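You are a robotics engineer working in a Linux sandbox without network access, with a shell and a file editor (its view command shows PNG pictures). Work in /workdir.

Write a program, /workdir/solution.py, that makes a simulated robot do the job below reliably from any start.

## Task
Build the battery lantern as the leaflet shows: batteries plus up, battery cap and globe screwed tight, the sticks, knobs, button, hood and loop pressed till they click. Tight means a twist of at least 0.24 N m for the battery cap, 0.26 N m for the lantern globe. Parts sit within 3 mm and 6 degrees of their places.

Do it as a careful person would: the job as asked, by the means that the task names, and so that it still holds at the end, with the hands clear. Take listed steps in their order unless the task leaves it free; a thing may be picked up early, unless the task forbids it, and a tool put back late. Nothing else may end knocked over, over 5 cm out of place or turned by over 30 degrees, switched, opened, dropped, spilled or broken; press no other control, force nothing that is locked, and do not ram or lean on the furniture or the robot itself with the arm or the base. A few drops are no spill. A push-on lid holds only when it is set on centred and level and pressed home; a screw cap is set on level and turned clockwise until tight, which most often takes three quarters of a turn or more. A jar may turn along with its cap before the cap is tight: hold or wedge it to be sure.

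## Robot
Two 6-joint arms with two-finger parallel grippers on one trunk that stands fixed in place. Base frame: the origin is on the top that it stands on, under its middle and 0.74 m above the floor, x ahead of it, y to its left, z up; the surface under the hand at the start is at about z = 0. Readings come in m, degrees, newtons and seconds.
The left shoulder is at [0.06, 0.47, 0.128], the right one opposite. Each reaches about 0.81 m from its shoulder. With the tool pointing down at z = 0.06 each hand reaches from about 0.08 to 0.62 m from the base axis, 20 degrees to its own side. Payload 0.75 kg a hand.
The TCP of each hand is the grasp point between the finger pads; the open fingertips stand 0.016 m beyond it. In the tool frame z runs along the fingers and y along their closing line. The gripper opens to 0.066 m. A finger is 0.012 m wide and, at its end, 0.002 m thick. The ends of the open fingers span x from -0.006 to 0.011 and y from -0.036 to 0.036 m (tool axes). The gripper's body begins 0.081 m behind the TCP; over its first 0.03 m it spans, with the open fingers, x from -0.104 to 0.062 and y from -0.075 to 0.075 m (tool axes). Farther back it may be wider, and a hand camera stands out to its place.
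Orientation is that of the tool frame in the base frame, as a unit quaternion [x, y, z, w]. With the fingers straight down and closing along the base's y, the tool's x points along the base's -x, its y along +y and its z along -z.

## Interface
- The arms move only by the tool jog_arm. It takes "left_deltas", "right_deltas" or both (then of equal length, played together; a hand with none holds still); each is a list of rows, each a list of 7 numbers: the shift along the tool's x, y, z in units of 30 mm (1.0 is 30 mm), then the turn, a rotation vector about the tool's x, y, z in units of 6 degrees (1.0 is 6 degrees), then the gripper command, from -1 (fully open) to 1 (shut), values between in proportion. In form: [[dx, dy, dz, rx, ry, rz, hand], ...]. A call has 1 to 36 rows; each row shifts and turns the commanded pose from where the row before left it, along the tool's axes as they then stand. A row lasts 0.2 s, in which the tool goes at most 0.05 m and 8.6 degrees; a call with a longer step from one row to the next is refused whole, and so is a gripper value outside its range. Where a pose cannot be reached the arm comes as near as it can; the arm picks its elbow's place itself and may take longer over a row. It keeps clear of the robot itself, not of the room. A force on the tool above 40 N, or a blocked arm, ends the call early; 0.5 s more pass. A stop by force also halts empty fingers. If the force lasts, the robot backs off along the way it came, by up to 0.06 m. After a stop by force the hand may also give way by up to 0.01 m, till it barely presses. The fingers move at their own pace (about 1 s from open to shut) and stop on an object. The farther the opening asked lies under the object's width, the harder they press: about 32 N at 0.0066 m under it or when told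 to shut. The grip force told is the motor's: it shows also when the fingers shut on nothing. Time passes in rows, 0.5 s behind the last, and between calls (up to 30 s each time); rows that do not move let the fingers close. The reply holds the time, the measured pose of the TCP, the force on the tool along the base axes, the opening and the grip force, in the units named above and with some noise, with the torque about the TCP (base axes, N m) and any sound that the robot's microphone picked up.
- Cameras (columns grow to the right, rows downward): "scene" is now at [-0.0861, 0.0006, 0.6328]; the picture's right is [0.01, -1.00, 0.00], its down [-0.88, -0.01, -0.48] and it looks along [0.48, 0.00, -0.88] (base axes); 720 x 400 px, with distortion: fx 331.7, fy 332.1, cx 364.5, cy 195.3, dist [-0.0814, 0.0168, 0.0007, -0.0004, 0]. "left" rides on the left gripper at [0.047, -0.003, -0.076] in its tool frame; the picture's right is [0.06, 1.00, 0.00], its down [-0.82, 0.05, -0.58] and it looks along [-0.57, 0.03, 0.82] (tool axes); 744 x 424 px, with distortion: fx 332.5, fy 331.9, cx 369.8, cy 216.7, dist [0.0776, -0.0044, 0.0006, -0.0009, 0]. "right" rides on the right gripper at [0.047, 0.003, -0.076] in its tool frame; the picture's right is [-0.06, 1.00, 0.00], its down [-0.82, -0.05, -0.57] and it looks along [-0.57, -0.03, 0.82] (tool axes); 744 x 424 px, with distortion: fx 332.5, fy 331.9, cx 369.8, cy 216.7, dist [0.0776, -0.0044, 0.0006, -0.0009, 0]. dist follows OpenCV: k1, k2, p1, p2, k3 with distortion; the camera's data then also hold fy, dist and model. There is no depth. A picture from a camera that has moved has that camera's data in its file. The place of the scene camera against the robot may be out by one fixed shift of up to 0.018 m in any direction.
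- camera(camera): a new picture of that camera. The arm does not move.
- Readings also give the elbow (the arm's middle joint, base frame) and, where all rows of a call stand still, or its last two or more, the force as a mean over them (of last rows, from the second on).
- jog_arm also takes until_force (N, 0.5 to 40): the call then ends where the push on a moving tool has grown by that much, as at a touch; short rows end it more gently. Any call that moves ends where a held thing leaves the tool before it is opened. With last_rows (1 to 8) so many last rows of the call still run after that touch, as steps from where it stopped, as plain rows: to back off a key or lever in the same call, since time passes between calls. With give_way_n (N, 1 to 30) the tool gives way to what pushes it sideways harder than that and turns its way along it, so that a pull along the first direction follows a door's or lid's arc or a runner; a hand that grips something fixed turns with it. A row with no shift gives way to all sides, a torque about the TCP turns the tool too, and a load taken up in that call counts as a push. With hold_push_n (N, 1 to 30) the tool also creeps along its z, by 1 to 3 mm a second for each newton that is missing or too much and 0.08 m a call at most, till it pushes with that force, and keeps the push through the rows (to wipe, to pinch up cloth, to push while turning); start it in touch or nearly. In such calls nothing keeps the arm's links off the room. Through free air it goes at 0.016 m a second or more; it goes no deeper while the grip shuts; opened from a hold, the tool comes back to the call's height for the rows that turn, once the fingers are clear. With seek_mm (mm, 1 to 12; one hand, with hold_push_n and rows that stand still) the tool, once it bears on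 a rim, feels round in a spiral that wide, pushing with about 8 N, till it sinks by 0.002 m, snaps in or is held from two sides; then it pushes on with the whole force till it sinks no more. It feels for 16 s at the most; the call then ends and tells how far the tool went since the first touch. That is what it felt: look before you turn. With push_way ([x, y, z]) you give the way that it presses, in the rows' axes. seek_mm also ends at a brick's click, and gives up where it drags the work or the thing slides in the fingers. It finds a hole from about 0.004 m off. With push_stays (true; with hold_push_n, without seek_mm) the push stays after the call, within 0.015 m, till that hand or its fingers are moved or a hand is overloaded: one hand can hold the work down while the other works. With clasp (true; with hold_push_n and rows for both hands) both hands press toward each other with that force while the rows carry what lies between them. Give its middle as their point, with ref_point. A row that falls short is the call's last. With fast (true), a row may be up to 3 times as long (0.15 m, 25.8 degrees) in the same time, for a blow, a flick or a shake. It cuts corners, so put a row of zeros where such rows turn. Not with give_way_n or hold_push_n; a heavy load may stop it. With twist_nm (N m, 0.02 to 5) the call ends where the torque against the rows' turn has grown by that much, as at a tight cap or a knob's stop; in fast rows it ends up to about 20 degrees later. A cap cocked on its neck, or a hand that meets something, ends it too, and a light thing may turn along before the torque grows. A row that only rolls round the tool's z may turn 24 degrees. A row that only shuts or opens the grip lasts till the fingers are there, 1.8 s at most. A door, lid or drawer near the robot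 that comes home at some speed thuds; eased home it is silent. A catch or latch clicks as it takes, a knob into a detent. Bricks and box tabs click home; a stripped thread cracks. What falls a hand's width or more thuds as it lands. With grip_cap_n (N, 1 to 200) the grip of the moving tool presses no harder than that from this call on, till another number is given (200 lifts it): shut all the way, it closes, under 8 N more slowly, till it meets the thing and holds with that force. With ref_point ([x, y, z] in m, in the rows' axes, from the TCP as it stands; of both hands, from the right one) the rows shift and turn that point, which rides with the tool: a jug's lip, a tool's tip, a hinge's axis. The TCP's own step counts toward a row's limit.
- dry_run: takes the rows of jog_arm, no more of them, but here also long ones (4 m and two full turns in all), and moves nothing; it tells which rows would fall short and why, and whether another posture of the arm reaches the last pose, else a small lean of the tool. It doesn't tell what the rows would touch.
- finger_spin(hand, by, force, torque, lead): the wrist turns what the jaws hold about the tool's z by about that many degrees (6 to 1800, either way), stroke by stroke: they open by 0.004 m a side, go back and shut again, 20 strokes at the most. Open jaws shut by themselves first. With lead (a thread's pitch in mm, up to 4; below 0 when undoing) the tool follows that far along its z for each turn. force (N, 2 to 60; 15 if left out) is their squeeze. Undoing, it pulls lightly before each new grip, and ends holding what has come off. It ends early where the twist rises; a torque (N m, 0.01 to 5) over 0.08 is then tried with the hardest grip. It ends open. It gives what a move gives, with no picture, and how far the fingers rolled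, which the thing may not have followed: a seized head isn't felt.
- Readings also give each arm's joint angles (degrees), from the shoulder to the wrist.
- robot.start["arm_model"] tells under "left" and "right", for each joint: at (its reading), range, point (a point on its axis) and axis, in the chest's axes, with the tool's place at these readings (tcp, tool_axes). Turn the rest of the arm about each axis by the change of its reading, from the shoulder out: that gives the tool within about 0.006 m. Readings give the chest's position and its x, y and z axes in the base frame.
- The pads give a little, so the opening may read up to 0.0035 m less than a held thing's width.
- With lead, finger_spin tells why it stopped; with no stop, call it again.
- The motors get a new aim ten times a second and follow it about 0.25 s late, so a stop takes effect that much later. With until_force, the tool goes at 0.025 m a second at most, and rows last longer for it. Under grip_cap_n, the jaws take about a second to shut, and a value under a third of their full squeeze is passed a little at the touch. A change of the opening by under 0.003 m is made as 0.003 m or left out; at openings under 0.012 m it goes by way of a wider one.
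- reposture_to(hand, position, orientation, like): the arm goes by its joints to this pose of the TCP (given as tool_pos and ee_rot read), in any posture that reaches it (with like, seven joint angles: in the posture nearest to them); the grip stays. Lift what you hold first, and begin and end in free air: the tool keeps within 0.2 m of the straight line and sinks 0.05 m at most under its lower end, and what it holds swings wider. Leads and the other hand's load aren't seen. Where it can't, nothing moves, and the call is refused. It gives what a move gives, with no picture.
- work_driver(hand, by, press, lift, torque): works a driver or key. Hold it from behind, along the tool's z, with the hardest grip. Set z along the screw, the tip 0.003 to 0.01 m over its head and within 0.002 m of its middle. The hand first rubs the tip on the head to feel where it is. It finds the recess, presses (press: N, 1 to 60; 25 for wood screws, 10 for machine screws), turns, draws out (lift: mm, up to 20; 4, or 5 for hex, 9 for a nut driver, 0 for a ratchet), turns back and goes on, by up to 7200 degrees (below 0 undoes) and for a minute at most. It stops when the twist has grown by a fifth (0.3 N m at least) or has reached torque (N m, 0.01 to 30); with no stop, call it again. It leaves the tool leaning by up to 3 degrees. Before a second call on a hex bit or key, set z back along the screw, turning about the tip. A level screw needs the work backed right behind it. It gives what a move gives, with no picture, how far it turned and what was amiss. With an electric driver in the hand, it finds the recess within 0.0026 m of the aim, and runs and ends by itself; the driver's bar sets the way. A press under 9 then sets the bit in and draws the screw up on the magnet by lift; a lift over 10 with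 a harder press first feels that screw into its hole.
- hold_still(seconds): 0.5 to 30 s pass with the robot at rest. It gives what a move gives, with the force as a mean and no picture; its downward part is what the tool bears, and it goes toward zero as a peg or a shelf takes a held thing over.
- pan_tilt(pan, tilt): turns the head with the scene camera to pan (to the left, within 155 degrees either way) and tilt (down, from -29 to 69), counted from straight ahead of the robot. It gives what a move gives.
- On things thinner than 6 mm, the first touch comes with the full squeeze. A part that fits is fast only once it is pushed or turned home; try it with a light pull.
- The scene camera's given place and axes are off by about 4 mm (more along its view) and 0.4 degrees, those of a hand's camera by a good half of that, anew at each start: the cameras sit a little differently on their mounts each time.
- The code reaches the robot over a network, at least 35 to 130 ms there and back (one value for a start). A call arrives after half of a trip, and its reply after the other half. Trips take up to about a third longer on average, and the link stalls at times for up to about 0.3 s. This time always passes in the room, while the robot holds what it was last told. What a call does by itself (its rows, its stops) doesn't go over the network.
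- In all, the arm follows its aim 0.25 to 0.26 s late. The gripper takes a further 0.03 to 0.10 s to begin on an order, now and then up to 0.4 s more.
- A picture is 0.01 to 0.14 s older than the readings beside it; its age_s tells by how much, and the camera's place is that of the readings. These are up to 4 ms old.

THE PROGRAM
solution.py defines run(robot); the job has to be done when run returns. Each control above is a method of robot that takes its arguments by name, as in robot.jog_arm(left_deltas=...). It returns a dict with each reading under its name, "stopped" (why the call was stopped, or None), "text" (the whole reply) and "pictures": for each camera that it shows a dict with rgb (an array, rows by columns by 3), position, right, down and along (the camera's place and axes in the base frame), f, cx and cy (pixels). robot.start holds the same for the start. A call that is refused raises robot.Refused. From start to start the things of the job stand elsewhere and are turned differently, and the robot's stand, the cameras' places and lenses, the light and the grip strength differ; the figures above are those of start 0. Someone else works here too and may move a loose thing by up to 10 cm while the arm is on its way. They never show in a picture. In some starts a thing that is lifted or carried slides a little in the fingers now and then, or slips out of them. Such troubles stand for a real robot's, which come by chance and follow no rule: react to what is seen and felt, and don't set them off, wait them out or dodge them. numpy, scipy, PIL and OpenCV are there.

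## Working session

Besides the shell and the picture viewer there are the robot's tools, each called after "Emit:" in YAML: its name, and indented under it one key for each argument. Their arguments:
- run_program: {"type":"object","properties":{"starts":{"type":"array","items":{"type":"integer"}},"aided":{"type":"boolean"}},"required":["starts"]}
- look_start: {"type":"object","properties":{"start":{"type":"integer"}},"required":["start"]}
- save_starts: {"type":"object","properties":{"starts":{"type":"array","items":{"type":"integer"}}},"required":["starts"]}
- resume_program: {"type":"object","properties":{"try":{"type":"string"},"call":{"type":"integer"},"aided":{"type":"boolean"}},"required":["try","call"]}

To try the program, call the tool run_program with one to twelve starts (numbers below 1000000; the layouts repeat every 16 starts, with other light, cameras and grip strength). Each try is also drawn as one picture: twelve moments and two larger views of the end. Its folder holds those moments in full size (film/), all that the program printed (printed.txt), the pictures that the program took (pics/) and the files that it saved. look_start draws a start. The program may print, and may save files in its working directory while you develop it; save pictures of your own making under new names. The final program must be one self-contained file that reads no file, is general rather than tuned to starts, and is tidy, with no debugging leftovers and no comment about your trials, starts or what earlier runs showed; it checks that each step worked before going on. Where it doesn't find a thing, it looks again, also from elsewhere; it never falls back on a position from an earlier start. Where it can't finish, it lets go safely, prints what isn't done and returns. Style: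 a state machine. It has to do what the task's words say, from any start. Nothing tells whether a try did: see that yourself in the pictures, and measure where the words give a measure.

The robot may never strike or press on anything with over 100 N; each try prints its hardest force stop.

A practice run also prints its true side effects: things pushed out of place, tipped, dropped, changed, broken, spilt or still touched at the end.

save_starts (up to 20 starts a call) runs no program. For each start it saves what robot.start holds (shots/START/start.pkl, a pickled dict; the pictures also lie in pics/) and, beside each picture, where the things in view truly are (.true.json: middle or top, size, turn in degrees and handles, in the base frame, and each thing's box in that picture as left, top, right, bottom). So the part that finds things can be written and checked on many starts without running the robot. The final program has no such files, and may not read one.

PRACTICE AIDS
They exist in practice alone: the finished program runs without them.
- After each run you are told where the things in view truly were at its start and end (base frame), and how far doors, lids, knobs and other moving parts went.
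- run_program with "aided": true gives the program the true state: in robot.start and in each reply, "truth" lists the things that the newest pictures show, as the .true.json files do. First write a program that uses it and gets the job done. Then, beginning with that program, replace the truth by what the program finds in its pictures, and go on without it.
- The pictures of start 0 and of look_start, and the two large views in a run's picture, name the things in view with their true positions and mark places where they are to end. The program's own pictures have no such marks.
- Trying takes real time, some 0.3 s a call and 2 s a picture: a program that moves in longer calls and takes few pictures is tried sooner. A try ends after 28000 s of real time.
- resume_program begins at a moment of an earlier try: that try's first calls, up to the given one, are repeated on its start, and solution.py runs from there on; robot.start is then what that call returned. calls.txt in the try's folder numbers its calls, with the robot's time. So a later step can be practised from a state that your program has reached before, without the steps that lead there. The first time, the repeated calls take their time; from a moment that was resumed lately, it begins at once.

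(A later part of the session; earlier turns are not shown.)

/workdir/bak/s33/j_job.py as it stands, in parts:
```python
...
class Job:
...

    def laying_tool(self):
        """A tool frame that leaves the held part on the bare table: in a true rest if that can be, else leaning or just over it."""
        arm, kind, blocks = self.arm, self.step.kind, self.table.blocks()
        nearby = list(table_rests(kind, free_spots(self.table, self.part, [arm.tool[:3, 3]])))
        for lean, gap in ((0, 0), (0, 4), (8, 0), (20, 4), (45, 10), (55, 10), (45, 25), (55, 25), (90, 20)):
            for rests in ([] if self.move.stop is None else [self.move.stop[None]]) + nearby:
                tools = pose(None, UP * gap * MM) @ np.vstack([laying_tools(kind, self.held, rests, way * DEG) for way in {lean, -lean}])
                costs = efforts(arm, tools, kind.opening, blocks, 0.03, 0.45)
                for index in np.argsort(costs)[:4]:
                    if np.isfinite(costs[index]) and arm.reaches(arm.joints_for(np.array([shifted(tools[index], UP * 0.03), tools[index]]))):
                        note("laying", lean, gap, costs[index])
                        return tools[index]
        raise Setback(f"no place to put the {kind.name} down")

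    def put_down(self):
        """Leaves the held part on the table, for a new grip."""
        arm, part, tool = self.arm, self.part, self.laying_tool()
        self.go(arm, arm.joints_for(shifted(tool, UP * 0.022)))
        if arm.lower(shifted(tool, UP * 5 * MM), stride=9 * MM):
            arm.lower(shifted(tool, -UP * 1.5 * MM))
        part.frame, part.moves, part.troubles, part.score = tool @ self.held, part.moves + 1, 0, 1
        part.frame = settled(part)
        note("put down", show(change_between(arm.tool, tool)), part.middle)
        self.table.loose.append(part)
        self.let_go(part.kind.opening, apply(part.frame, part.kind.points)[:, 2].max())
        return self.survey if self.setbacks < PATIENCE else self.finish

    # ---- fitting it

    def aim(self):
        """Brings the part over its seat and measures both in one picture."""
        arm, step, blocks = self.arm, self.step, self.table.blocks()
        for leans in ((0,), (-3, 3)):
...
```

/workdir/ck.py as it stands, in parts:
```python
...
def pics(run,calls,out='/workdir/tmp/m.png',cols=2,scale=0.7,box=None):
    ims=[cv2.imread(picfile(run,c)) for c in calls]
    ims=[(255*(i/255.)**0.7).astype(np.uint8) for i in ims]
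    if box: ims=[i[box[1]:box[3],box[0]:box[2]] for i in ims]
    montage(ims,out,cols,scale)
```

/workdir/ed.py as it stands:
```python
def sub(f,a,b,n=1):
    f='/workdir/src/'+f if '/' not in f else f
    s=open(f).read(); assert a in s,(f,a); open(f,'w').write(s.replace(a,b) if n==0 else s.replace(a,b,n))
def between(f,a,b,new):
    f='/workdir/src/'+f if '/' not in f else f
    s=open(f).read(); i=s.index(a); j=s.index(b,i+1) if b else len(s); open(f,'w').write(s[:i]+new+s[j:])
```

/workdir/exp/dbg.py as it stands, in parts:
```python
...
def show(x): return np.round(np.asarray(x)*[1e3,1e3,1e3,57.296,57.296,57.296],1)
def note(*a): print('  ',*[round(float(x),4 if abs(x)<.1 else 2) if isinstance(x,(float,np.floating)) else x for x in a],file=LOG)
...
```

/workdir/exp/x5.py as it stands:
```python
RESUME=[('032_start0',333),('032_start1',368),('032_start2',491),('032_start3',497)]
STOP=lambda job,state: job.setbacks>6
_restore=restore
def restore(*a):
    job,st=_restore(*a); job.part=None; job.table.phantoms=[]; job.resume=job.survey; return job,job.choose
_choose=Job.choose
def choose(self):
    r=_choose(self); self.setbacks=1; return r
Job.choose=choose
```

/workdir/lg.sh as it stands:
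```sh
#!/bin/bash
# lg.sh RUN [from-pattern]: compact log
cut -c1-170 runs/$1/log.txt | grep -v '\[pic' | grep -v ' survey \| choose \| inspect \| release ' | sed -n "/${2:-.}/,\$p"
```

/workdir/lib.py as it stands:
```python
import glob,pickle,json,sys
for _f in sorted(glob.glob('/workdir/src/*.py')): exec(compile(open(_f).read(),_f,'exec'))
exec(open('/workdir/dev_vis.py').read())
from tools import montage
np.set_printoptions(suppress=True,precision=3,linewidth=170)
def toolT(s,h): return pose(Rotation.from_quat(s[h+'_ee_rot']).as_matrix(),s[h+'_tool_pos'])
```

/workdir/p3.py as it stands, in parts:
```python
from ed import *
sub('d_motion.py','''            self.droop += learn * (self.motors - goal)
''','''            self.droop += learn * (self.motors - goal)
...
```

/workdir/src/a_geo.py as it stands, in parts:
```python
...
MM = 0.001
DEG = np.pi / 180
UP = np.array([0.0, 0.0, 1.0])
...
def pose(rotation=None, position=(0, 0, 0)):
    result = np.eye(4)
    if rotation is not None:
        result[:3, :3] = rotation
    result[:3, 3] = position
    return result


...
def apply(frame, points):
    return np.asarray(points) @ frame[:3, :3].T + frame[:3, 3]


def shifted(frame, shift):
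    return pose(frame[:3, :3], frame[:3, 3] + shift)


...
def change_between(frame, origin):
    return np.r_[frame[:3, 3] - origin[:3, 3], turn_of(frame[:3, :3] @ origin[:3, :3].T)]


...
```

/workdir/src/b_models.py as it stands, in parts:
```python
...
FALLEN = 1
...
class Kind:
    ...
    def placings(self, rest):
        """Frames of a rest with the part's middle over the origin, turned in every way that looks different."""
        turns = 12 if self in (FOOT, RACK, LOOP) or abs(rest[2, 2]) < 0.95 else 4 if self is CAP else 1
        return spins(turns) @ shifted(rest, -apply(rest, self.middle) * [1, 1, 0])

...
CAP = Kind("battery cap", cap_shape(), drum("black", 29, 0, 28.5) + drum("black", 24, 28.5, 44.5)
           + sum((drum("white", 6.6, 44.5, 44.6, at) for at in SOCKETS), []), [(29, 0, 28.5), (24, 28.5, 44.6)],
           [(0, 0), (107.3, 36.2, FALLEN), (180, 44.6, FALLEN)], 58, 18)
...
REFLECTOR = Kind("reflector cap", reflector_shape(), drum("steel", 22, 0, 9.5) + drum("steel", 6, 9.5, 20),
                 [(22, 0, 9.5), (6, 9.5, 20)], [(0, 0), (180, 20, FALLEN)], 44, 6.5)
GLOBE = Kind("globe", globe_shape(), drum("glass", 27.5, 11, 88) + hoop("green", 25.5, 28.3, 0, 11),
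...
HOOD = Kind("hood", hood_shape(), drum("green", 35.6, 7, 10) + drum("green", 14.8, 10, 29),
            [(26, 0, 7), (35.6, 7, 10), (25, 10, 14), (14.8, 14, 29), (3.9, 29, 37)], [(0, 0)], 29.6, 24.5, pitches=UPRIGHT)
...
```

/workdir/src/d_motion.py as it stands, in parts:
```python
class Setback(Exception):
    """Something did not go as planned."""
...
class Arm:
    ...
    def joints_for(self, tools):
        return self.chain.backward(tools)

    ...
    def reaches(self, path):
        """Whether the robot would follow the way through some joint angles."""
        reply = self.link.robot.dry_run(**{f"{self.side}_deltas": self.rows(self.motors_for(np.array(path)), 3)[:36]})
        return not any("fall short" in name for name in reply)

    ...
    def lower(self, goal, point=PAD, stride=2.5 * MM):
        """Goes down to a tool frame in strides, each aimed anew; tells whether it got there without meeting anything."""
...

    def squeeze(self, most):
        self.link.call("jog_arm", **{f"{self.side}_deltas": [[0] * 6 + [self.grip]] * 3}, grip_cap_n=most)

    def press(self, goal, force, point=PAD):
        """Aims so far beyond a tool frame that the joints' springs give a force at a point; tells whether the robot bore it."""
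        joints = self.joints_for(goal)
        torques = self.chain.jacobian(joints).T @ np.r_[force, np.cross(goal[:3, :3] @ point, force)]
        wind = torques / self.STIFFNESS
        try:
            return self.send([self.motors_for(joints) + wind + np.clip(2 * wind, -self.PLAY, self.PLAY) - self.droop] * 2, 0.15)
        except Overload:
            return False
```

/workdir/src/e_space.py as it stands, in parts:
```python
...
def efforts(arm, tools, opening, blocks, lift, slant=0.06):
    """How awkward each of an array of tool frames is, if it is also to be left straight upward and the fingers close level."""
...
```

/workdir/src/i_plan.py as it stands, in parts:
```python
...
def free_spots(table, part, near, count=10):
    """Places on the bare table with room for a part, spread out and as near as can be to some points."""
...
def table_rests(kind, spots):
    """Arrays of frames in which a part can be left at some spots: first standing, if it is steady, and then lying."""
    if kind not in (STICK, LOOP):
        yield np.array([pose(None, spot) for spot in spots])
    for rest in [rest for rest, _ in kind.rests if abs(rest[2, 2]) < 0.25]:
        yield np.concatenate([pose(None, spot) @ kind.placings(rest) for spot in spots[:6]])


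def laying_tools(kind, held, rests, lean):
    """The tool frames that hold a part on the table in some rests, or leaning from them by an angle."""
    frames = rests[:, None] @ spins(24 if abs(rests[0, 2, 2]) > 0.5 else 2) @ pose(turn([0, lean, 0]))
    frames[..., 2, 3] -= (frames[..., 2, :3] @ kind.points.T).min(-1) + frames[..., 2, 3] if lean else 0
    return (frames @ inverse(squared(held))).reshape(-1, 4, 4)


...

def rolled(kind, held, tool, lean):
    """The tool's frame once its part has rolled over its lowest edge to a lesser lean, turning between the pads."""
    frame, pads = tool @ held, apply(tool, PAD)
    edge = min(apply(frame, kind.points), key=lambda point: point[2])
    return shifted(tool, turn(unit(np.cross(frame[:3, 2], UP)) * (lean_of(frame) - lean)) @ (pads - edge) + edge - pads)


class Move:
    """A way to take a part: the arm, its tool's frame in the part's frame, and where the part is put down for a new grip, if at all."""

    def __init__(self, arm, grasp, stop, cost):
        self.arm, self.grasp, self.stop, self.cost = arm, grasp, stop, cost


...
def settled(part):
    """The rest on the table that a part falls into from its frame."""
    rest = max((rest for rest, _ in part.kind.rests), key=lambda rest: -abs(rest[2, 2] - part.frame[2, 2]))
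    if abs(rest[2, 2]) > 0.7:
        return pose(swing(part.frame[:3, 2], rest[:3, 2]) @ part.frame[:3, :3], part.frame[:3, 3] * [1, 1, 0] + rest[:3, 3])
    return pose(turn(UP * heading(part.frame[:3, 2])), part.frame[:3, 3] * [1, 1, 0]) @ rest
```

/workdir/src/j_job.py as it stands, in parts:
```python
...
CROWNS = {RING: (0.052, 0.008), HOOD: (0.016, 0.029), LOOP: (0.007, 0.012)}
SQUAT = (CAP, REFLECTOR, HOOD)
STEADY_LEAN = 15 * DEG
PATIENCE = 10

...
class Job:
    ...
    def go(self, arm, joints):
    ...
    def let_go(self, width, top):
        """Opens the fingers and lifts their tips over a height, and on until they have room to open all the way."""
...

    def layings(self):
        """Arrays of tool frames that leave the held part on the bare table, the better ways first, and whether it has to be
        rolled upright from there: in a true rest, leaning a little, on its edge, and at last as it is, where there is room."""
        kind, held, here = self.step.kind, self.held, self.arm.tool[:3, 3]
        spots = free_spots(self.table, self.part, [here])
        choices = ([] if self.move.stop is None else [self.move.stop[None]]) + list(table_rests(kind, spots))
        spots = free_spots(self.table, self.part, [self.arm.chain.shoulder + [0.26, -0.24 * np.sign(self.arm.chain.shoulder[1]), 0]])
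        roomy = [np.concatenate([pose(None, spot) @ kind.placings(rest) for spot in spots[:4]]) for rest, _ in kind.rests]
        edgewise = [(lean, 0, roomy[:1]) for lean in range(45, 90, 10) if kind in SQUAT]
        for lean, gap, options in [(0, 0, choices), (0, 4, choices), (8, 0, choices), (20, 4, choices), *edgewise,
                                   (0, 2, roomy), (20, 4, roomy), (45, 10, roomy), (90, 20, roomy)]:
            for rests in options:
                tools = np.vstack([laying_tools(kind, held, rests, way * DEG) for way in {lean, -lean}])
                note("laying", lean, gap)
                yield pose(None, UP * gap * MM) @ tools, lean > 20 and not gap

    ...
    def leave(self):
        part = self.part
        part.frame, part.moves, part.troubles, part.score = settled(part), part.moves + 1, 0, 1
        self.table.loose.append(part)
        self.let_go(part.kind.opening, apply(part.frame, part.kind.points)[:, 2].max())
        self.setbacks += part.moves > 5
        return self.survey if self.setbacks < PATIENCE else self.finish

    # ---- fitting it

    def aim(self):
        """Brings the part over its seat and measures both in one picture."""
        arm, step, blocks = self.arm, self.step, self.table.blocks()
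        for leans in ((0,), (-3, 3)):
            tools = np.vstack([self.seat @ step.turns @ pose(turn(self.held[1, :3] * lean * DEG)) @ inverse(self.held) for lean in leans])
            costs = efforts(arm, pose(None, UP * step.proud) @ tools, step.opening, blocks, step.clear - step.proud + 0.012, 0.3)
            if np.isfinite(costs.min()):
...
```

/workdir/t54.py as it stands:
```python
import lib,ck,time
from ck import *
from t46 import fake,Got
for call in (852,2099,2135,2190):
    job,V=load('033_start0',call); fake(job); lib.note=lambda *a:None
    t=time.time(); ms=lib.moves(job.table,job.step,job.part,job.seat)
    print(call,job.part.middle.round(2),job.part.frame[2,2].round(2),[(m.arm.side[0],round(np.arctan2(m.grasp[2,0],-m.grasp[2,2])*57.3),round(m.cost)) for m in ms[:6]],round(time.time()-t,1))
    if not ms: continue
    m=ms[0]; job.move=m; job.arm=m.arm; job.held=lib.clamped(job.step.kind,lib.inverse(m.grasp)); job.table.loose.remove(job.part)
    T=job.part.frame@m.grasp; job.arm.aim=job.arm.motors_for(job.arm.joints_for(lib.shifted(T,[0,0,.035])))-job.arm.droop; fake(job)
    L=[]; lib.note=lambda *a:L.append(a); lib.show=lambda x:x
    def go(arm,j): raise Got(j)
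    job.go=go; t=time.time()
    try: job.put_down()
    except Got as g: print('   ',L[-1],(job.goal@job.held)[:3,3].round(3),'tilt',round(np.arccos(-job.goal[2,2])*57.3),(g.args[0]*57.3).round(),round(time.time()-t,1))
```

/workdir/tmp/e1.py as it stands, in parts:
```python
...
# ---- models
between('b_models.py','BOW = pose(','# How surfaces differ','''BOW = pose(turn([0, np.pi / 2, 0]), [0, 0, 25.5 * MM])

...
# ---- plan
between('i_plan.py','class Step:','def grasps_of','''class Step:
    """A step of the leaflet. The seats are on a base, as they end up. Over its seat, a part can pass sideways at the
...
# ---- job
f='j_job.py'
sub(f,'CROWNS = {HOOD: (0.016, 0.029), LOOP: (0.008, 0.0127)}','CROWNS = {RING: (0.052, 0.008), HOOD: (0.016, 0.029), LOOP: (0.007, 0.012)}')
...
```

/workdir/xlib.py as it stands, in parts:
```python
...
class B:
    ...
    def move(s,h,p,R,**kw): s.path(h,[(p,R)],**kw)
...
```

```bash
cd /workdir && ./lg.sh 034_start0 | grep -E "put down|plan [lr]|Setback|roll_up|leave|rolling" | cut -c1-110 | awk '/rolling/{last=$0;next} /leave/{print last;next} /roll_up/{next} {print}' | tail -32
```

```text
   rolling [ 0.9 -1.3  1.6 -0.1  0.1 -0.3] [-0.1 -1.   6.2] 0.0574
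   plan left pitch 115.0 cost 71.59 at [0.17 0.29 0.02] False [0.12 0.   0.  ]
   put down 5.29 [-0.  -0.5 -1.5 -0.1  0.1 -0.3] [0.21 0.26 0.04]
   rolling [ 0.2  0.3  3.4  0.1  0.1 -0.1] [-0.8 -0.2  5.9] 0.0574
   plan left pitch 115.0 cost 71.55 at [0.19 0.3  0.02] False [0.12 0.   0.  ]
   put down 5.12 [ 0.4 -0.1 -0.9 -0.  -0.1 -0. ] [0.21 0.26 0.04]
   rolling [-0.8 -1.   2.6 -0.   0.1 -0.2] [-0.7 -0.3  5.5] 0.0562
   plan left pitch 115.0 cost 71.55 at [0.19 0.29 0.02] False [0.12 0.   0.  ]
   put down 5.33 [ 0.3 -0.5 -0.8 -0.  -0.2  0.1] [0.21 0.26 0.04]
   rolling [ 1.3 -0.3  2.7  0.1 -0.   0.2] [0.  0.5 7. ] 0.0574
   plan left pitch 115.0 cost 71.58 at [0.18 0.3  0.02] False [0.12 0.   0.  ]
   put down 5.37 [ 0.  -0.1 -1.  -0.   0.1 -0.1] [0.21 0.26 0.04]
   rolling [ 1.2 -0.1  2.1  0.1  0.1  0. ] [0.4 0.  6.5] 0.0564
   plan left pitch 115.0 cost 71.52 at [0.2  0.27 0.02] False [0.12 0.   0.  ]
   put down 5.32 [ 0.1 -0.6 -1.1  0.2  0.1 -0.1] [0.21 0.26 0.04]
   rolling [ 0.7  0.2  3.6 -0.  -0.2  0.1] [-1.3  0.8  7.1] 0.0562
   plan left pitch 115.0 cost 71.51 at [0.19 0.28 0.02] False [0.12 0.   0.  ]
   put down 5.19 [ 0.3  0.4 -1.6  0.4 -0.   0.3] [0.21 0.26 0.04]
   rolling [ 0.2  0.2  4.7  0.  -0.   0.2] [ 0.2 -0.2  6.4] 0.0576
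   plan left pitch 115.0 cost 71.55 at [0.19 0.3  0.02] False [0.12 0.   0.  ]
   put down 5.18 [ 0.3  0.3 -0.9  0.1 -0.1 -0. ] [0.21 0.26 0.04]
   rolling [-1.  -0.8  3.3 -0.1 -0.1 -0.1] [-0.7  1.1  5.1] 0.0562
   plan left pitch 115.0 cost 71.59 at [0.19 0.31 0.02] False [0.12 0.   0.  ]
   put down 5.31 [-0.   0.4 -1.2  0.2 -0.   0.1] [0.21 0.26 0.04]
   rolling [ 1.7 -1.4  2.3 -0.  -0.1 -0. ] [ 0.9 -0.5  6.8] 0.0574
   plan left pitch 115.0 cost 71.51 at [0.18 0.31 0.02] False [0.12 0.   0.  ]
   put down 5.0 [-0.2  0.9 -0.8  0.3 -0.1  0.1] [0.21 0.26 0.04]
   rolling [-0.   1.1  2.8  0.3 -0.1  0.3] [-0.1  2.7  6.4] 0.0564
   plan left pitch 115.0 cost 71.55 at [0.18 0.3  0.02] False [0.12 0.   0.  ]
   put down 5.33 [-0.4 -0.6 -1.  -0.1 -0.2  0.1] [0.21 0.26 0.04]
   rolling [ 2.  -1.3  0.8  0.  -0.2  0.1] [-0.8 -0.3  3.7] 0.0562
   plan left pitch -10.0 cost 0.32 at [0.22 0.23 0.02] False None
```

```bash
cd /workdir && ./lg.sh 033_start0 "^1824 " | grep -v "      v \|dry_run" | cut -c1-130 | head -24; grep -h "^   other" runs/033_start0/log.txt runs/034_start0/log.txt | awk '$2>0.7{printf "%s ",$4}'
```

```text
1824 t=4462 cpu=1874 put_down battery cap
   laying 0 0 3.36
   put down [-0.5  0.4 -0.   0.  -0.2  0.2] [ 0.08 -0.1   0.03]
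   confirm 0.31 320 -0.0005
   other 0.4 142 -0.0237
   other 0.4 152 -0.0091
   confirm 0.27 326 -0.015
   other 0.83 115 -0.32
   other 0.83 115 -0.32
1843 t=4527 cpu=1944 plan battery cap
   plan left pitch 65.0 cost 10.85 at [ 0.09 -0.09  0.03] True None
1844 t=4527 cpu=1944 take battery cap
   hover 0.87 62 [ 0.3 -0.1 -0.1  0.3 -0.5  0.2] [  68.36 -101.68   36.7 ]
   at grasp [-0.2 -0.5 -1.  -0.  -0.   0.3] [-0.38  1.31  1.21  0.57 -0.52  0.48]
   width 0.0569
1855 t=4572 cpu=1945 review battery cap
   held 0.3 312 [-0.2  0.2 -0.2  0.2 -0.3 -0.6] 0.0569
1856 t=4572 cpu=1947 aim battery cap
   held 0.41 313 [ 0.  -0.  -0.   3.4  0.8 -1.6] 0.0569
   seat 0.59 282 [ 0.3  0.1 -0.5 -0.   0.   0.2] [0.1  0.09 0.2 ]
1859 t=4582 cpu=1948 insert battery cap
   over seat [-0.   0.6 28.6  0.2 -0.3 -0.2] [-0.27  1.4   0.59  0.09 -0.06  0.87]
   set on False [ 0.5 -0.1  6.1 -0.   0.1 -0.1] [-1.1  0.  -1. ]
1875 t=4604 cpu=1948 examine battery cap
-0.0011 -0.0011 1.0 1.0 0.0018 0.0016 0.0291 0.0291 -0.0027 -0.0027 -0.0053 -0.0055 -0.0074 -0.0074 0.0208 0.0102 1.0 1.0 1.0 1.0 1.0 1.0 -1.0 -1.0 -1.0 -1.0 -1.0 -1.0 -1.0 -1.0 -1.0 -1.0 -1.0 -1.0 -1.0 -1.0 -1.0 -1.0 -1.0 -1.0 -1.0 -1.0 -1.0 -1.0 -1.0 -1.0 -1.0 -1.0 -1.0 -1.0 -1.0 -0.32 -0.32 1.0 1.0 1.0 1.0 1.0 1.0 1.0 -1.0 -1.0 -0.99 -0.99 -1.0 -1.0 -1.0 -1.0 -1.0 -1.0 -1.0 -1.0 -1.0 -1.0 -1.0 -1.0 -1.0 -1.0 -1.0 -1.0 -1.0 -1.0 -1.0 -1.0 -1.0 -1.0 -1.0 -1.0 -1.0 -1.0 -1.0 -1.0 1.0 1.0 
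```

```bash
cd /workdir && cat > tmp/p.py <<'EOF'
from ed import *
between('d_motion.py','    def squeeze(self','    def press(self','')
between('i_plan.py','def rolled(kind','class Move:','')
sub('i_plan.py','if abs(rest[2, 2]) < 0.25]','if abs(rest[2, 2]) < 0.35]')
sub('b_models.py','[(0, 0), (180, 20, FALLEN)], 44, 6.5)','[(0, 0), (90, 22, FALLEN), (180, 20, FALLEN)], 44, 6.5)')
sub('j_job.py','SQUAT = (CAP, REFLECTOR, HOOD)\nSTEADY_LEAN = 15 * DEG\n','')
between('j_job.py','    def layings(self):','    # ---- fitting it','''    def laying_tool(self):
        """A tool frame that leaves the held part on the bare table: in a usual rest if that can be, else leaning, else in any rest."""
        arm, kind, blocks = self.arm, self.step.kind, self.table.blocks()
        usual = list(table_rests(kind, free_spots(self.table, self.part, [arm.tool[:3, 3]])))
        usual[:0] = [] if self.move.stop is None else [self.move.stop[None]]
        roomy = free_spots(self.table, self.part, [arm.chain.shoulder * [1, 0.5, 0] + [0.26, 0, 0]], 4)
        others = [np.concatenate([pose(None, spot) @ kind.placings(rest) for spot in roomy]) for rest, _ in kind.rests]
        for lean, gap, choices in ((0, 0, usual), (0, 4, usual), (8, 0, usual), (20, 4, usual), (0, 2, others), (20, 4, others), (45, 10, others)):
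            for rests in choices:
                tools = pose(None, UP * gap * MM) @ np.vstack([laying_tools(kind, self.held, rests, way * DEG) for way in {lean, -lean}])
                costs = efforts(arm, tools, kind.opening, blocks, 0.03, 0.45)
                for index in np.argsort(costs)[:4]:
                    if np.isfinite(costs[index]) and arm.reaches(arm.joints_for(np.array([shifted(tools[index], UP * 0.03), tools[index]]))):
                        note("laying", lean, gap, costs[index], (tools[index] @ self.held)[2, 2])
                        return tools[index]
        raise Setback(f"no place to put the {kind.name} down")

    def put_down(self):
        """Leaves the held part on the table, for a new grip."""
        arm, part, tool = self.arm, self.part, self.laying_tool()
        self.go(arm, arm.joints_for(shifted(tool, UP * 0.022)))
        if arm.lower(shifted(tool, UP * 5 * MM), stride=9 * MM):
            arm.lower(shifted(tool, -UP * 1.5 * MM))
        part.frame, part.moves, part.troubles, part.score = tool @ self.held, part.moves + 1, 0, 1
        part.frame = settled(part)
        note("put down", show(change_between(arm.tool, tool)), part.middle)
        self.table.loose.append(part)
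        self.let_go(part.kind.opening, apply(part.frame, part.kind.points)[:, 2].max())
        self.setbacks += part.moves > 5
        return self.survey if self.setbacks < PATIENCE else self.finish

''')
EOF
PYTHONPATH=. python tmp/p.py; sed -i 's/(job.goal@job.held)\[:3,3\].round(3),.tilt.,round(np.arccos(-job.goal\[2,2\])\*57.3),//' t54.py; python t54.py; cat > exp/x6.py <<'EOF'
RESUME=[('033_start0',847),('033_start0',2094)]
STOP=lambda job,state: job.setbacks>3 or state.__name__ in('screw','record')
EOF
python build.py exp/dbg.py exp/x5.py exp/x6.py
```

```text
852 [ 0.24 -0.22  0.02] -1.0 [('r', 150, 19), ('r', 150, 19), ('r', 150, 19), ('r', 150, 19), ('r', -135, 19), ('r', -135, 19)] 3.3
    ('laying', 0, 0, np.float64(3.014408114232907), np.float64(-0.297374874077786)) [110.   8. 127. -56.  53. -61.] 0.1
2099 [ 0.31 -0.2   0.01] -1.0 [('r', 135, 19), ('r', 135, 19), ('r', 135, 19), ('r', 135, 19), ('r', 135, 19), ('r', 135, 19)] 3.8
    ('laying', 0, 0, np.float64(3.3546774838871865), np.float64(-7.788229440201516e-17)) [111.  10. 127. -60.  54. -56.] 0.1
2135 [0.07 0.01 0.01] -0.99 [] 3.5
2190 [0.41 0.09 0.01] -1.0 [('l', 135, 29), ('l', 135, 29), ('l', 135, 29), ('l', 135, 29), ('l', -150, 29), ('l', -150, 29)] 4.0
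    ('laying', 0, 0, np.float64(3.4902116242671473), np.float64(6.007853581557024e-17)) [-115.   11.  126.   58.   56.   55.] 0.0
```

Emit:
resume_program:
  try: "033_start0"
  call: 847

```text
start 0: the program ran to its end; ended at 1660 s after 104 calls; force stops 0; side effects: none; picture: runs/035_start0/film.png
truly, at the start (base frame, m): battery middle [0.265, 0.136, 0.025], turned -92.0 degrees; battery middle [0.117, 0.061, 0.025], turned 13.0 degrees; battery middle [0.287, 0.203, 0.025], turned -106.0 degrees; seal ring middle [0.407, -0.18, 0.004], turned -34.0 degrees; reflector cap middle [0.273, -0.155, 0.01], turned -167.0 degrees; battery cap middle [0.121, -0.089, 0.023], turned -106.0 degrees; led stick middle [0.407, 0.268, 0.044], turned -90.0 degrees; led stick middle [0.407, 0.22, 0.044], turned -90.0 degrees; led stick middle [0.407, 0.172, 0.044], turned -90.0 degrees; lantern globe middle [0.189, 0.02, 0.028], turned -8.0 degrees; lantern hood middle [0.329, -0.369, 0.019], turned 7.0 degrees; carry loop middle [0.088, 0.31, 0.006], turned 2.0 degrees; black knob middle [0.153, 0.135, 0.008], turned 168.0 degrees; red button middle [0.344, 0.369, 0.008], turned -72.0 degrees; white knob middle [0.334, 0.102, 0.008], turned 27.0 degrees; lantern foot middle [0.315, -0.03, 0.03], turned -90.0 degrees
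truly, at the end (base frame, m): seal ring middle [0.407, -0.18, 0.004], turned -34.0 degrees; reflector cap middle [0.311, -0.202, 0.01], turned 177.0 degrees; battery cap middle [0.332, -0.03, 0.075], turned 36.0 degrees; led stick middle [0.407, 0.268, 0.044], turned -90.0 degrees; led stick middle [0.407, 0.22, 0.044], turned -90.0 degrees; led stick middle [0.407, 0.172, 0.044], turned -90.0 degrees; lantern globe middle [0.189, 0.02, 0.028], turned -8.0 degrees; lantern hood middle [0.385, -0.148, 0.024], turned 6.0 degrees; carry loop middle [0.088, 0.31, 0.006], turned 2.0 degrees; black knob middle [0.276, -0.002, 0.028], turned -45.0 degrees; red button middle [0.276, -0.03, 0.028], turned -112.0 degrees; white knob middle [0.276, -0.058, 0.028], turned 162.0 degrees; lantern foot middle [0.316, -0.03, 0.03], turned -90.0 degrees; lantern leaflet middle [0.573, 0.037, 0.133], turned -90.0 degrees; led driver middle [0.265, -0.725, 0.009], turned -78.0 degrees; brown kit box left back ear middle [0.338, -0.86, 0.002], turned to 0.0 degrees (shut 90.0, open 0.0)
truly, parts that move: brown kit box left back ear turns from 90 (shut) to 0 (open) degrees: 0 at the start, 0 to 0 on the way, 0 at the end
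Setback in plan: no way to take the battery cap
```

Emit:
resume_program:
  try: "033_start0"
  call: 2094

```text
start 0: the program ran to its end; ended at 5769 s after 381 calls; force stops 0; side effects: lan mirror is still touched; picture: runs/036_start0/film.png
truly, at the start (base frame, m): battery middle [0.265, 0.136, 0.025], turned -92.0 degrees; battery middle [0.117, 0.061, 0.025], turned 13.0 degrees; battery middle [0.287, 0.203, 0.025], turned -106.0 degrees; seal ring middle [0.407, -0.18, 0.004], turned -34.0 degrees; reflector cap middle [0.273, -0.155, 0.01], turned -167.0 degrees; battery cap middle [0.121, -0.089, 0.023], turned -106.0 degrees; led stick middle [0.407, 0.268, 0.044], turned -90.0 degrees; led stick middle [0.407, 0.22, 0.044], turned -90.0 degrees; led stick middle [0.407, 0.172, 0.044], turned -90.0 degrees; lantern globe middle [0.189, 0.02, 0.028], turned -8.0 degrees; lantern hood middle [0.329, -0.369, 0.019], turned 7.0 degrees; carry loop middle [0.088, 0.31, 0.006], turned 2.0 degrees; black knob middle [0.153, 0.135, 0.008], turned 168.0 degrees; red button middle [0.344, 0.369, 0.008], turned -72.0 degrees; white knob middle [0.334, 0.102, 0.008], turned 27.0 degrees; lantern foot middle [0.315, -0.03, 0.03], turned -90.0 degrees
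truly, at the end (base frame, m): seal ring middle [0.33, -0.031, 0.079], turned -121.0 degrees; reflector cap middle [0.33, -0.034, 0.152], turned 43.0 degrees; battery cap middle [0.33, -0.031, 0.069], turned 164.0 degrees; led stick middle [0.323, -0.044, 0.117], turned -115.0 degrees; led stick middle [0.32, -0.025, 0.116], turned -71.0 degrees; lantern globe middle [0.189, 0.02, 0.028], turned -8.0 degrees; lantern hood middle [0.371, -0.135, 0.019], turned -11.0 degrees; carry loop middle [0.088, 0.31, 0.006], turned 2.0 degrees; black knob middle [0.274, -0.003, 0.028], turned -45.0 degrees; red button middle [0.274, -0.031, 0.028], turned -112.0 degrees; white knob middle [0.274, -0.059, 0.028], turned 162.0 degrees; lantern foot middle [0.314, -0.031, 0.03], turned -90.0 degrees; wire loop middle [0.341, 0.524, 0.024], turned -90.0 degrees; wire loop middle [0.341, 0.481, 0.024], turned -90.0 degrees; lantern leaflet middle [0.573, 0.037, 0.133], turned -90.0 degrees; insert leaflet middle [0.564, 0.77, 0.133], turned -90.0 degrees
truly, parts that move: brown kit box left back ear turns from 90 (shut) to 0 (open) degrees: 0 at the start, 0 to 0 on the way, 0 at the end; brown kit box left side turns from 90 (shut) to 0 (open) degrees: -0 at the start, -0 to -0 on the way, -0 at the end
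Setback in take: the reflector cap is no longer there
Setback in examine: the reflector cap is not in its seat
Setback in back_off: the reflector cap does not go in
```

```bash
cd /workdir && for r in 035 036; do ./lg.sh ${r}_start0 | grep -v "      v \|dry_run\|^   confirm" | cut -c1-120 | head -60; echo; done
```

```text
   resumed 033_start0 847 1329.3 1329.3
   other 0.91 136 -1.0
   other 0.91 136 -1.0
852 t=1338 cpu=16 plan battery cap
   plan right pitch 150.0 cost 19.28 at [ 0.24 -0.22  0.02] False [ 0.06 -0.11  0.04]
853 t=1338 cpu=18 take battery cap
   hover 0.78 124 [ 0.1  0.5  0.4 -0.4  0.2 -1.7] [ 239.03 -221.02   45.56]
   at grasp [ 0.1 -0.6 -1.1 -0.1  0.  -0.3] [-0.06  0.81  0.02 -0.89 -0.97  1.63]
   width 0.0562
864 t=1367 cpu=19 review battery cap
   held 0.65 167 [ 0.6  0.   0.6  0.1 -0.  -0.1] 0.0562
865 t=1367 cpu=19 put_down battery cap
   laying 0 0 3.02 -0.3
   put down [ 0.   0.8  0.5  0.2 -0.1  0.4] [ 0.08 -0.1   0.03]
   other 0.36 323 -0.36
   other 0.37 140 -0.31
   other 0.43 324 -0.3
   other 0.43 324 -0.3
   not there battery cap [ 0.08 -0.1   0.03] 1
887 t=1439 cpu=54 search battery cap
   hunt 0.54 325 [ 0.49 -0.08  0.03] -0.34
   hunt 0.45 96 [0.29 0.01 0.05] -0.28
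   hunt 0.41 176 [0.35 0.02 0.03] -0.3
   hunt 0.37 159 [0.37 0.17 0.04] -0.29
   hunt 0.28 166 [0.49 0.17 0.02] -1.0
   hunt 0.61 301 [0.49 0.04 0.03] -0.38
   hunt 0.54 326 [0.49 0.17 0.03] -0.38
   hunt 0.46 67 [0.39 0.17 0.03] -1.0
   hunt 0.44 140 [0.33 0.01 0.03] -0.3
   hunt 0.42 70 [0.29 0.01 0.05] -0.29
   other 0.79 175 -0.32
   other 0.79 175 -0.32
904 t=1522 cpu=135 plan battery cap
!! Setback in plan: no way to take the battery cap
904 t=1522 cpu=137 recover battery cap
   other 0.3 326 1.0
   other 0.4 138 -0.28
   other 0.8 116 -0.31
   other 0.8 116 -0.31
915 t=1586 cpu=189 plan battery cap
   plan left pitch 60.0 cost 9.9 at [ 0.08 -0.1   0.03] True None
916 t=1586 cpu=192 take battery cap
   hover 0.59 65 [-0.3  0.6  0.5  0.2 -0.4  0. ] [  62.11 -107.45   36.98]
   at grasp [ 0.5 -0.4 -0.6 -0.1  0.1  0.5] [-0.29  1.27  0.89  0.75 -0.55  0.07]
   width 0.0569
931 t=1629 cpu=193 review battery cap
   held 0.29 310 [ 0.1  0.   0.3  0.9  0.9 -0.5] 0.0569
932 t=1629 cpu=194 aim battery cap
   held 0.39 310 [ 0.1 -0.  -0.1  0.8  0.2 -0.3] 0.0569
   seat 0.63 245 [ 0.4  0.4 -0.5 -0.1  0.2  0.2] [0.14 0.1  0.21]
935 t=1640 cpu=195 insert battery cap
   over seat [-0.4  0.  28.4  0.1 -0.  -0.1] [-0.41  0.96  0.78  0.48 -0.46  0.4 ]
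   set on False [ 0.8 -0.3  7.  -0.2 -0.   0.3] [-1.4  1.  -0.4]
949 t=1659 cpu=196 examine battery cap
   seat 0.71 367 [ 0.7  0.2 -0.6  0.2  0.2  0.1] [0.14 0.14 0.21]
   measured 0.66 318 [-0.1  0.9  6.4  0.6  0.1  6.1]
951 t=1660 cpu=199 screw battery cap

   resumed 033_start0 2094 5030.0 5030.0
   other 0.76 89 -1.0
   other 0.76 89 -1.0
2099 t=5040 cpu=11 plan reflector cap
   plan right pitch 135.0 cost 19.22 at [ 0.31 -0.2   0.01] False [ 0.07 -0.1   0.02]
2100 t=5040 cpu=14 take reflector cap
   hover 0.49 95 [-1.  -0.4  2.5  0.  -0.1  0.3] [ 313.73 -200.03   19.52]
   at grasp [-0.8 -0.  -1.2  0.   0.5 -0.3] [-0.05  0.25 -0.    0.81  0.51 -0.94]
   width 0.0425
2111 t=5064 cpu=14 review reflector cap
   held 0.54 99 [ 0.8  0.2 -0.6  0.3  0.2 -0.7] 0.0425
2112 t=5064 cpu=15 put_down reflector cap
   laying 0 0 3.33 -0.0
   put down [ 1.   0.4  0.   0.1 -0.6 -0.2] [ 0.08 -0.1   0.02]
   other 0.35 96 -0.0028
   other 0.47 96 -1.0
   other 0.41 110 -0.0132
   other 0.59 94 -1.0
   not there reflector cap [ 0.08 -0.1   0.02] 1
   other 0.7 91 -1.0
   other 0.7 91 -1.0
2135 t=5120 cpu=34 plan reflector cap
   plan right pitch 135.0 cost 19.22 at [ 0.11 -0.08  0.01] False [ 0.07 -0.1   0.02]
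2136 t=5120 cpu=36 take reflector cap
   hover 0.48 95 [ 0.2  0.3  2.6  0.3  0.  -1.6] [105.36 -83.87  20.06]
   at grasp [-0.1  1.5  1.9  0.5  0.2  0.1] [-0.35  0.03  0.43 -1.6   0.4   1.08]
   width 0.0425
2147 t=5143 cpu=37 review reflector cap
   held 0.56 100 [ 0.5  0.4 -0.7  0.3  0.1 -0.5] 0.0425
2148 t=5143 cpu=37 put_down reflector cap
   laying 0 0 3.34 0.0
   put down [ 1.1 -0.8 -1.2 -0.1 -0.3 -0.3] [ 0.08 -0.1   0.02]
   other 0.32 113 -0.0226
   other 0.58 96 -0.99
   other 0.39 107 0.0098
   other 0.61 94 -1.0
   not there reflector cap [ 0.08 -0.1   0.02] 1
   other 0.69 91 -1.0
   other 0.69 91 -1.0
2170 t=5196 cpu=52 plan reflector cap
   plan right pitch 135.0 cost 19.23 at [ 0.11 -0.08  0.01] False [ 0.07 -0.1   0.02]
2171 t=5196 cpu=54 take reflector cap
   hover 0.45 96 [ 0.1  0.5  2.4  0.1 -0.  -0.7] [110.06 -82.04  19.95]
   at grasp [ 0.6 -0.4  0.1  0.  -0.2 -0.2] [ 0.13  0.06  0.68 -1.29  0.66  0.89]
   width 0.0425
2185 t=5222 cpu=55 review reflector cap
   held 0.62 99 [ 0.7  0.1 -1.8  0.2  0.1 -0.2] 0.0425
2186 t=5222 cpu=55 put_down reflector cap
   laying 0 0 3.35 -0.0
   put down [ 0.8 -0.1 -0.2 -0.1 -0.3  0. ] [ 0.08 -0.1   0.02]
   other 0.35 113 0.0041
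   other 0.56 96 -0.99
   other 0.43 104 -0.0147
   other 0.59 94 -1.0
   not there reflector cap [ 0.08 -0.1   0.02] 1
   other 0.72 92 -1.0
   other 0.71 92 -1.0
2210 t=5278 cpu=72 plan reflector cap
   plan right pitch 135.0 cost 19.23 at [ 0.1  -0.09  0.01] False [ 0.07 -0.1   0.02]
2211 t=5278 cpu=75 take reflector cap
```

```bash
cd /workdir && ./lg.sh 036_start0 "^2211 " | grep -v "      v \|dry_run\|^   confirm\|   other\|at grasp\|width" | cut -c1-110 | tail -62 | head -50; grep -n "pic 21[0-3]" runs/036_start0/log.txt | head; cat t43.py | head -12
```

```text
2353 t=5575 cpu=127 insert reflector cap
   over seat [ 1.5 -1.7 16.6  0.1 -0.3 -0.3] [-0.15 -0.   -0.28  0.13 -0.12 -0.35]
   set on False [ 1.6 -0.1 16.6  0.4 -0.2 -0.1] [ 0.6  1.2 12.2]
   over seat [ 0.  -0.3 15.4  0.2 -0.1 -0. ] [-0.71 -1.   -1.16 -0.16 -0.28 -0.45]
   set on False [ 0.7  1.2 14.9  0.5 -0.4  0.1] [ 1.2  1.9 22.5]
   over seat [-0.5  0.2 11.2  0.1 -0.1  0.1] [-0.61 -1.4  -1.14 -0.27 -0.49 -0.38]
   set on True [ 0.2  1.   2.6  0.4 -0.1  0. ] [-0.4 -1.5 22.5]
2375 t=5602 cpu=128 examine reflector cap
   seat 0.66 566 [-0.4 -1.1  0.  -0.1 -0.1  0.1] [0.12 0.11 0.18]
   measured 0.63 101 [-0.8 -0.3 11.2 -0.2  1.8 -0. ]
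   seat 0.68 517 [-0.2 -1.4  0.  -0.  -0.1  0.2] [0.15 0.13 0.23]
   measured 0.76 103 [-0.6 -0.1 11.  -0.3  1.5 -0. ]
!! Setback in examine: the reflector cap is not in its seat
2380 t=5605 cpu=129 recover reflector cap
2387 t=5619 cpu=134 plan reflector cap
   plan right pitch -10.0 cost 0.33 at [ 0.33 -0.03  0.16] False None
2388 t=5619 cpu=135 take reflector cap
   hover 0.76 101 [-0.2  0.  -0.2 -0.   0.   2.2] [332.99 -29.47 152.09]
2400 t=5638 cpu=136 review reflector cap
   held 0.58 89 [-1.7  0.  -0.8 -0.  -0.8  0. ] 0.042
2401 t=5638 cpu=136 aim reflector cap
   held 0.66 89 [ 0.  -0.1 -0.2  0.  -0.4 -0. ] 0.042
   seat 0.63 427 [-0.6 -1.3  0.1 -0.1 -0.3 -0.2] [0.1  0.15 0.22]
2403 t=5640 cpu=136 insert reflector cap
   over seat [ 0.2  0.4 12.1  0.  -0.1 -0. ] [-0.46  1.32  0.86 -0.01 -0.1  -0.25]
   set on False [ 0.3  0.3 10.9  0.1 -0.2  0. ] [-0.5  0.9  2. ]
   over seat [-0.5  0.2 12.3  0.2  0.1 -0. ] [-0.5   0.84  1.02  0.09 -0.43 -0.3 ]
   set on False [ 0.2  0.1 10.8  0.1 -0.   0. ] [-0.9 -0.6  3.5]
   over seat [-0.2 -0.6 12.1 -0.2  0.1  0.1] [-0.48  0.96  0.57  0.02 -0.12 -0.32]
   >> 2422 jog_arm the right tool went since the first touch: [0.0022, 0.0015, -0.0001]
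   set on True [-0.6  0.5 10.5  0.1  0.  -0.2] [ 1.8 -1.2 11.2]
2425 t=5682 cpu=136 back_off reflector cap
2426 t=5683 cpu=136 review reflector cap
   held 0.64 89 [ 0.   0.  -0.   0.   0.2 -0. ] 0.042
2428 t=5685 cpu=136 aim reflector cap
   held 0.66 89 [-0.  -0.   0.1 -0.  -0.5 -0.1] 0.042
   seat 0.46 446 [-0.7 -1.1  0.1 -0.2 -0.3 -0.2] [0.14 0.16 0.23]
2431 t=5688 cpu=137 insert reflector cap
   over seat [ 0.2 -0.5 12.4 -0.2  0.1 -0. ] [ 0.73  1.12  0.61 -0.09  0.33  0.21]
   set on False [-0.7  0.3 11.   0.2  0.1  0. ] [-1.3 -0.6  3.2]
   over seat [ 0.2  0.  10.9 -0.1 -0.  -0. ] [0.77 0.78 0.46 0.   0.2  0.26]
   set on False [ 0.8  0.7 10.8  0.3 -0.3  0. ] [1.1 1.4 7.1]
   over seat [ 0.4 -0.5 11.3 -0.   0.   0. ] [ 0.65  0.63  1.06  0.13 -0.11  0.13]
   >> 2447 jog_arm the right tool went since the first touch: [-0.0023, 0.0061, 0.0]
   set on True [ 2.6 -0.4 10.2  0.3 -0.3  0. ] [ 1.2  1.  11.4]
2449 t=5722 cpu=137 back_off reflector cap
2450 t=5724 cpu=137 review reflector cap
   held 0.61 89 [-0.   0.   0.   0.   0.3 -0.1] 0.042
2452 t=5725 cpu=137 aim reflector cap
   held 0.7 89 [ 0.  -0.  -0.1  0.1 -0.2 -0. ] 0.042
12:   [pic 2104 ]
20:   [pic 2112 ]
33:   [pic 2127 ]
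37:   [pic 2130 ]
44:   [pic 2135 ]
51:   [pic 2138 ]
from ck import *
run=sys.argv[1]; a,b=int(sys.argv[2]),int(sys.argv[3])
L=[l.split() for l in open(f'runs/{run}/calls.txt')]
cs=[int(l[0]) for l in L if l[-1]=='camera' and a<=int(l[0])<=b]; print(cs)
pics(run,cs,cols=int(sys.argv[4]) if len(sys.argv)>4 else 3,scale=float(sys.argv[5]) if len(sys.argv)>5 else 0.55)
```

```bash
cd /workdir && grep -n "pic" runs/036_start0/log.txt | tr -d '\n' | sed 's/[0-9]*:   \[pic//g; s/\]//g'; echo; ./lg.sh 036_start0 "^2211 " | grep "plan [lr]\|laying\|other\|held\|hover\|Setb\|take" | head -40 | cut -c1-100; sed -n '/^def pics/,/^def /p' ck.py
```

```text
 2099  2104  2112  2127  2130  2135  2138  2148  2162  2165  2170  2175  2186  2202  2205  2210  2214  2222  2238  2241  2246  2251  2257  2271  2277  2287  2303  2309  2316  2321  2330  2333  2351  2353  2377  2380  2387  2392  2401  2403  2428  2431  2452  2455 
2211 t=5278 cpu=75 take reflector cap
   hover 0.44 95 [-0.   0.4  2.2  0.3  0.1 -1. ] [104.97 -85.1   19.96]
   held 0.65 101 [ 0.7  0.1 -1.9  0.1  0.3 -0.2] 0.0427
   laying 0 0 3.35 -0.0
   other 0.28 95 0.0005
   other 0.58 96 -0.99
   other 0.48 112 0.0251
   other 0.59 94 -1.0
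   other 0.73 91 -1.0
   other 0.73 91 -1.0
2246 t=5360 cpu=96 plan reflector cap
   plan right pitch 135.0 cost 19.28 at [ 0.1  -0.08  0.01] False [ 0.07 -0.11  0.02]
2247 t=5360 cpu=99 take reflector cap
   hover 0.43 95 [-0.1  0.6  2.5  0.3  0.  -1.2] [104.57 -83.8   20.1 ]
   held 0.65 100 [ 1.   0.1 -1.7  0.2  0.2 -0.5] 0.0427
   laying 0 0 3.4 -0.0
   other 0.31 61 0.0077
   other 0.84 61 -1.0
2271 t=5410 cpu=106 plan reflector cap
   plan right pitch 135.0 cost 28.2 at [ 0.1  -0.07  0.01] False [ 0.07 -0.11  0.02]
2273 t=5423 cpu=109 take reflector cap
   hover 0.45 96 [-1.3  3.  -0.1  0.1  0.   0.2] [ 94.32 -69.76  20.78]
   held 0.5 100 [ 0.9 -0.  -0.2  0.1  0.4  0.4] 0.043
   laying 0 0 3.31 -0.0
   other 0.48 96 -0.0908
   other 0.71 96 -0.094
2303 t=5475 cpu=116 plan reflector cap
   plan right pitch 55.0 cost 7.99 at [ 0.09 -0.09  0.01] True None
2305 t=5485 cpu=117 take reflector cap
   hover 0.19 101 [ 0.1  2.8  2.  -0.1  0.1 -2.5] [ 96.7  -76.22  17.13]
!! Setback in take: the reflector cap is no longer there
   other 0.78 98 1.0
   other 0.53 112 -0.98
2316 t=5507 cpu=124 plan reflector cap
   plan right pitch -10.0 cost 0.32 at [ 0.09 -0.08  0.02] False None
2317 t=5507 cpu=125 take reflector cap
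   hover 0.8 101 [-0.7 -1.3  0.4  0.2  0.2  2.1] [ 94.09 -80.68  11.02]
   held 0.62 91 [-0.7  0.   0.4 -0.2 -0.4 -0.2] 0.0427
   held 0.59 91 [ 0.1  0.  -0.  -0.2  0.   0.1] 0.0427
   held 0.68 89 [ 0.1  0.  -0.1  0.1  0.6 -0.6] 0.0425
def pics(run,calls,out='/workdir/tmp/m.png',cols=2,scale=0.7,box=None):
    ims=[cv2.imread(picfile(run,c)) for c in calls]
    ims=[(255*(i/255.)**0.7).astype(np.uint8) for i in ims]
    if box: ims=[i[box[1]:box[3],box[0]:box[2]] for i in ims]
    montage(ims,out,cols,scale)
```

```bash
cd /workdir && python -c "
from ck import *
pics('036_start0',[2104,2135,2271,2303,2316,2321],cols=3,scale=1.2,box=(220,90,520,340))"
```

```text
Traceback (most recent call last):
  File "<string>", line 3, in <module>
    pics('036_start0',[2104,2135,2271,2303,2316,2321],cols=3,scale=1.2,box=(220,90,520,340))
    ~~~~^^^^^^^^^^^^^^^^^^^^^^^^^^^^^^^^^^^^^^^^^^^^^^^^^^^^^^^^^^^^^^^^^^^^^^^^^^^^^^^^^^^^
  File "/workdir/ck.py", line 29, in pics
    ims=[cv2.imread(picfile(run,c)) for c in calls]
                    ~~~~~~~^^^^^^^
  File "/workdir/ck.py", line 22, in picfile
    return fs[cams.index(call)]
           ~~^^^^^^^^^^^^^^^^^^
IndexError: list index out of range
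```

View /workdir/tmp/m.png

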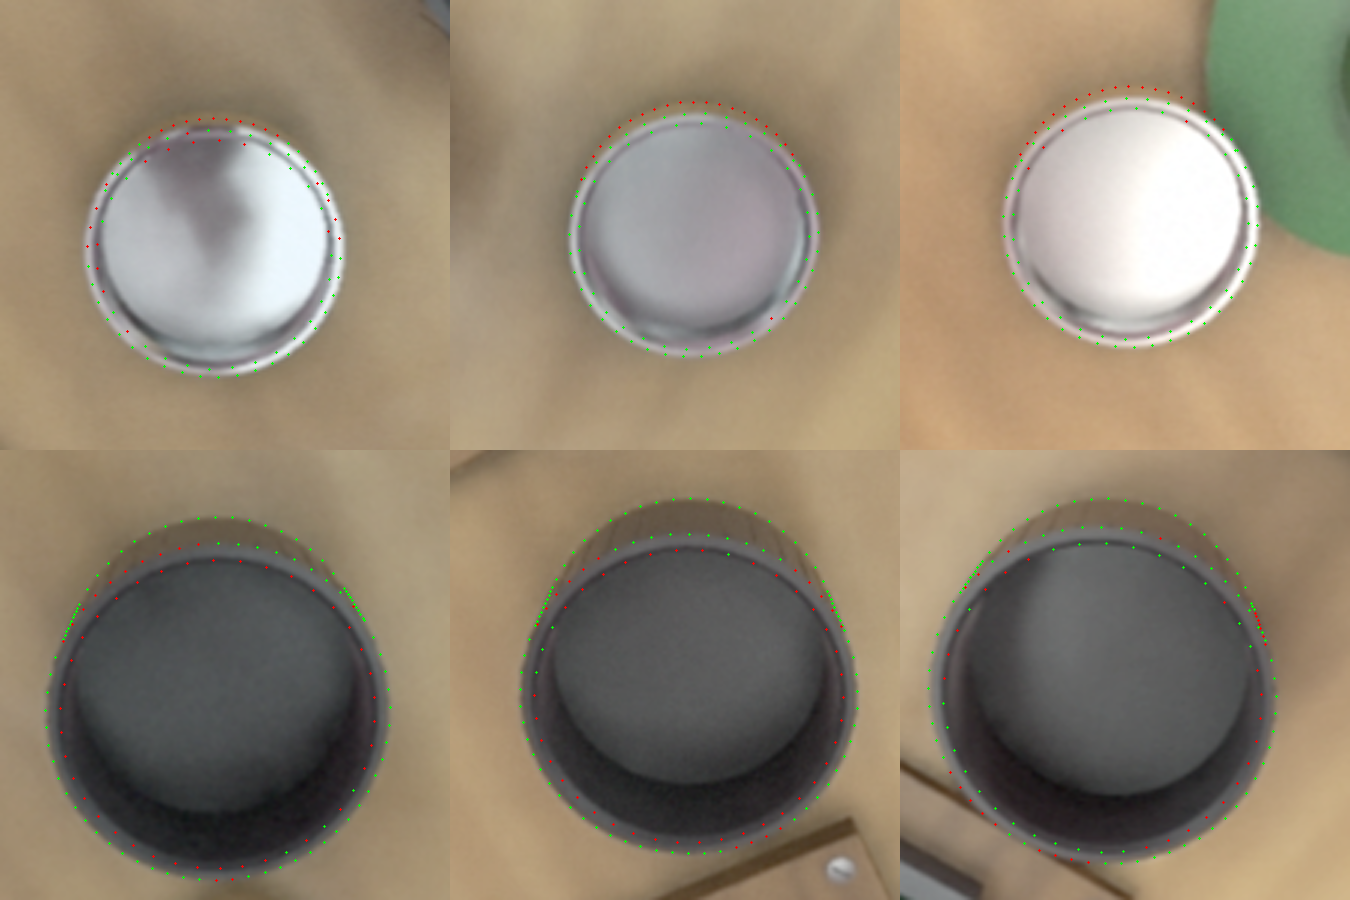

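```bash
cd /workdir && sed -n 16,23p ck.py; ls runs/036_start0/pics | grep png | head -3;  ls runs/036_start0/pics | grep -c png; grep -c camera runs/036_start0/calls.txt; awk '$1>2094 && $NF=="camera"' runs/036_start0/calls.txt | wc -l
```

```text
    return job,V
def picfile(run,call):
    """the file of the picture taken by a call"""
    lines=[l.split() for l in open(f'/workdir/runs/{run}/calls.txt')]
    cams=[int(l[0]) for l in lines if l[-1]=='camera']
    fs=sorted(glob.glob(f'/workdir/runs/{run}/pics/*.png'),key=lambda f:int(os.path.basename(f).split('_')[0]))[3:]
    return fs[cams.index(call)]
def view_of(run,call,V=None):
2181_left.png
2183_scene.png
2186_right.png
58
388
57
```

```bash
cd /workdir && python - <<'EOF'
from ed import *
sub('/workdir/ck.py','''))[3:]
    return fs[cams.index(call)]''','''))
    return fs[cams.index(call)-len(cams)]''')
EOF
python -c "
from ck import *
pics('036_start0',[2104,2135,2271,2303,2316,2321],cols=3,scale=1.2,box=(220,90,520,340))"
```

```text
(no output)
```

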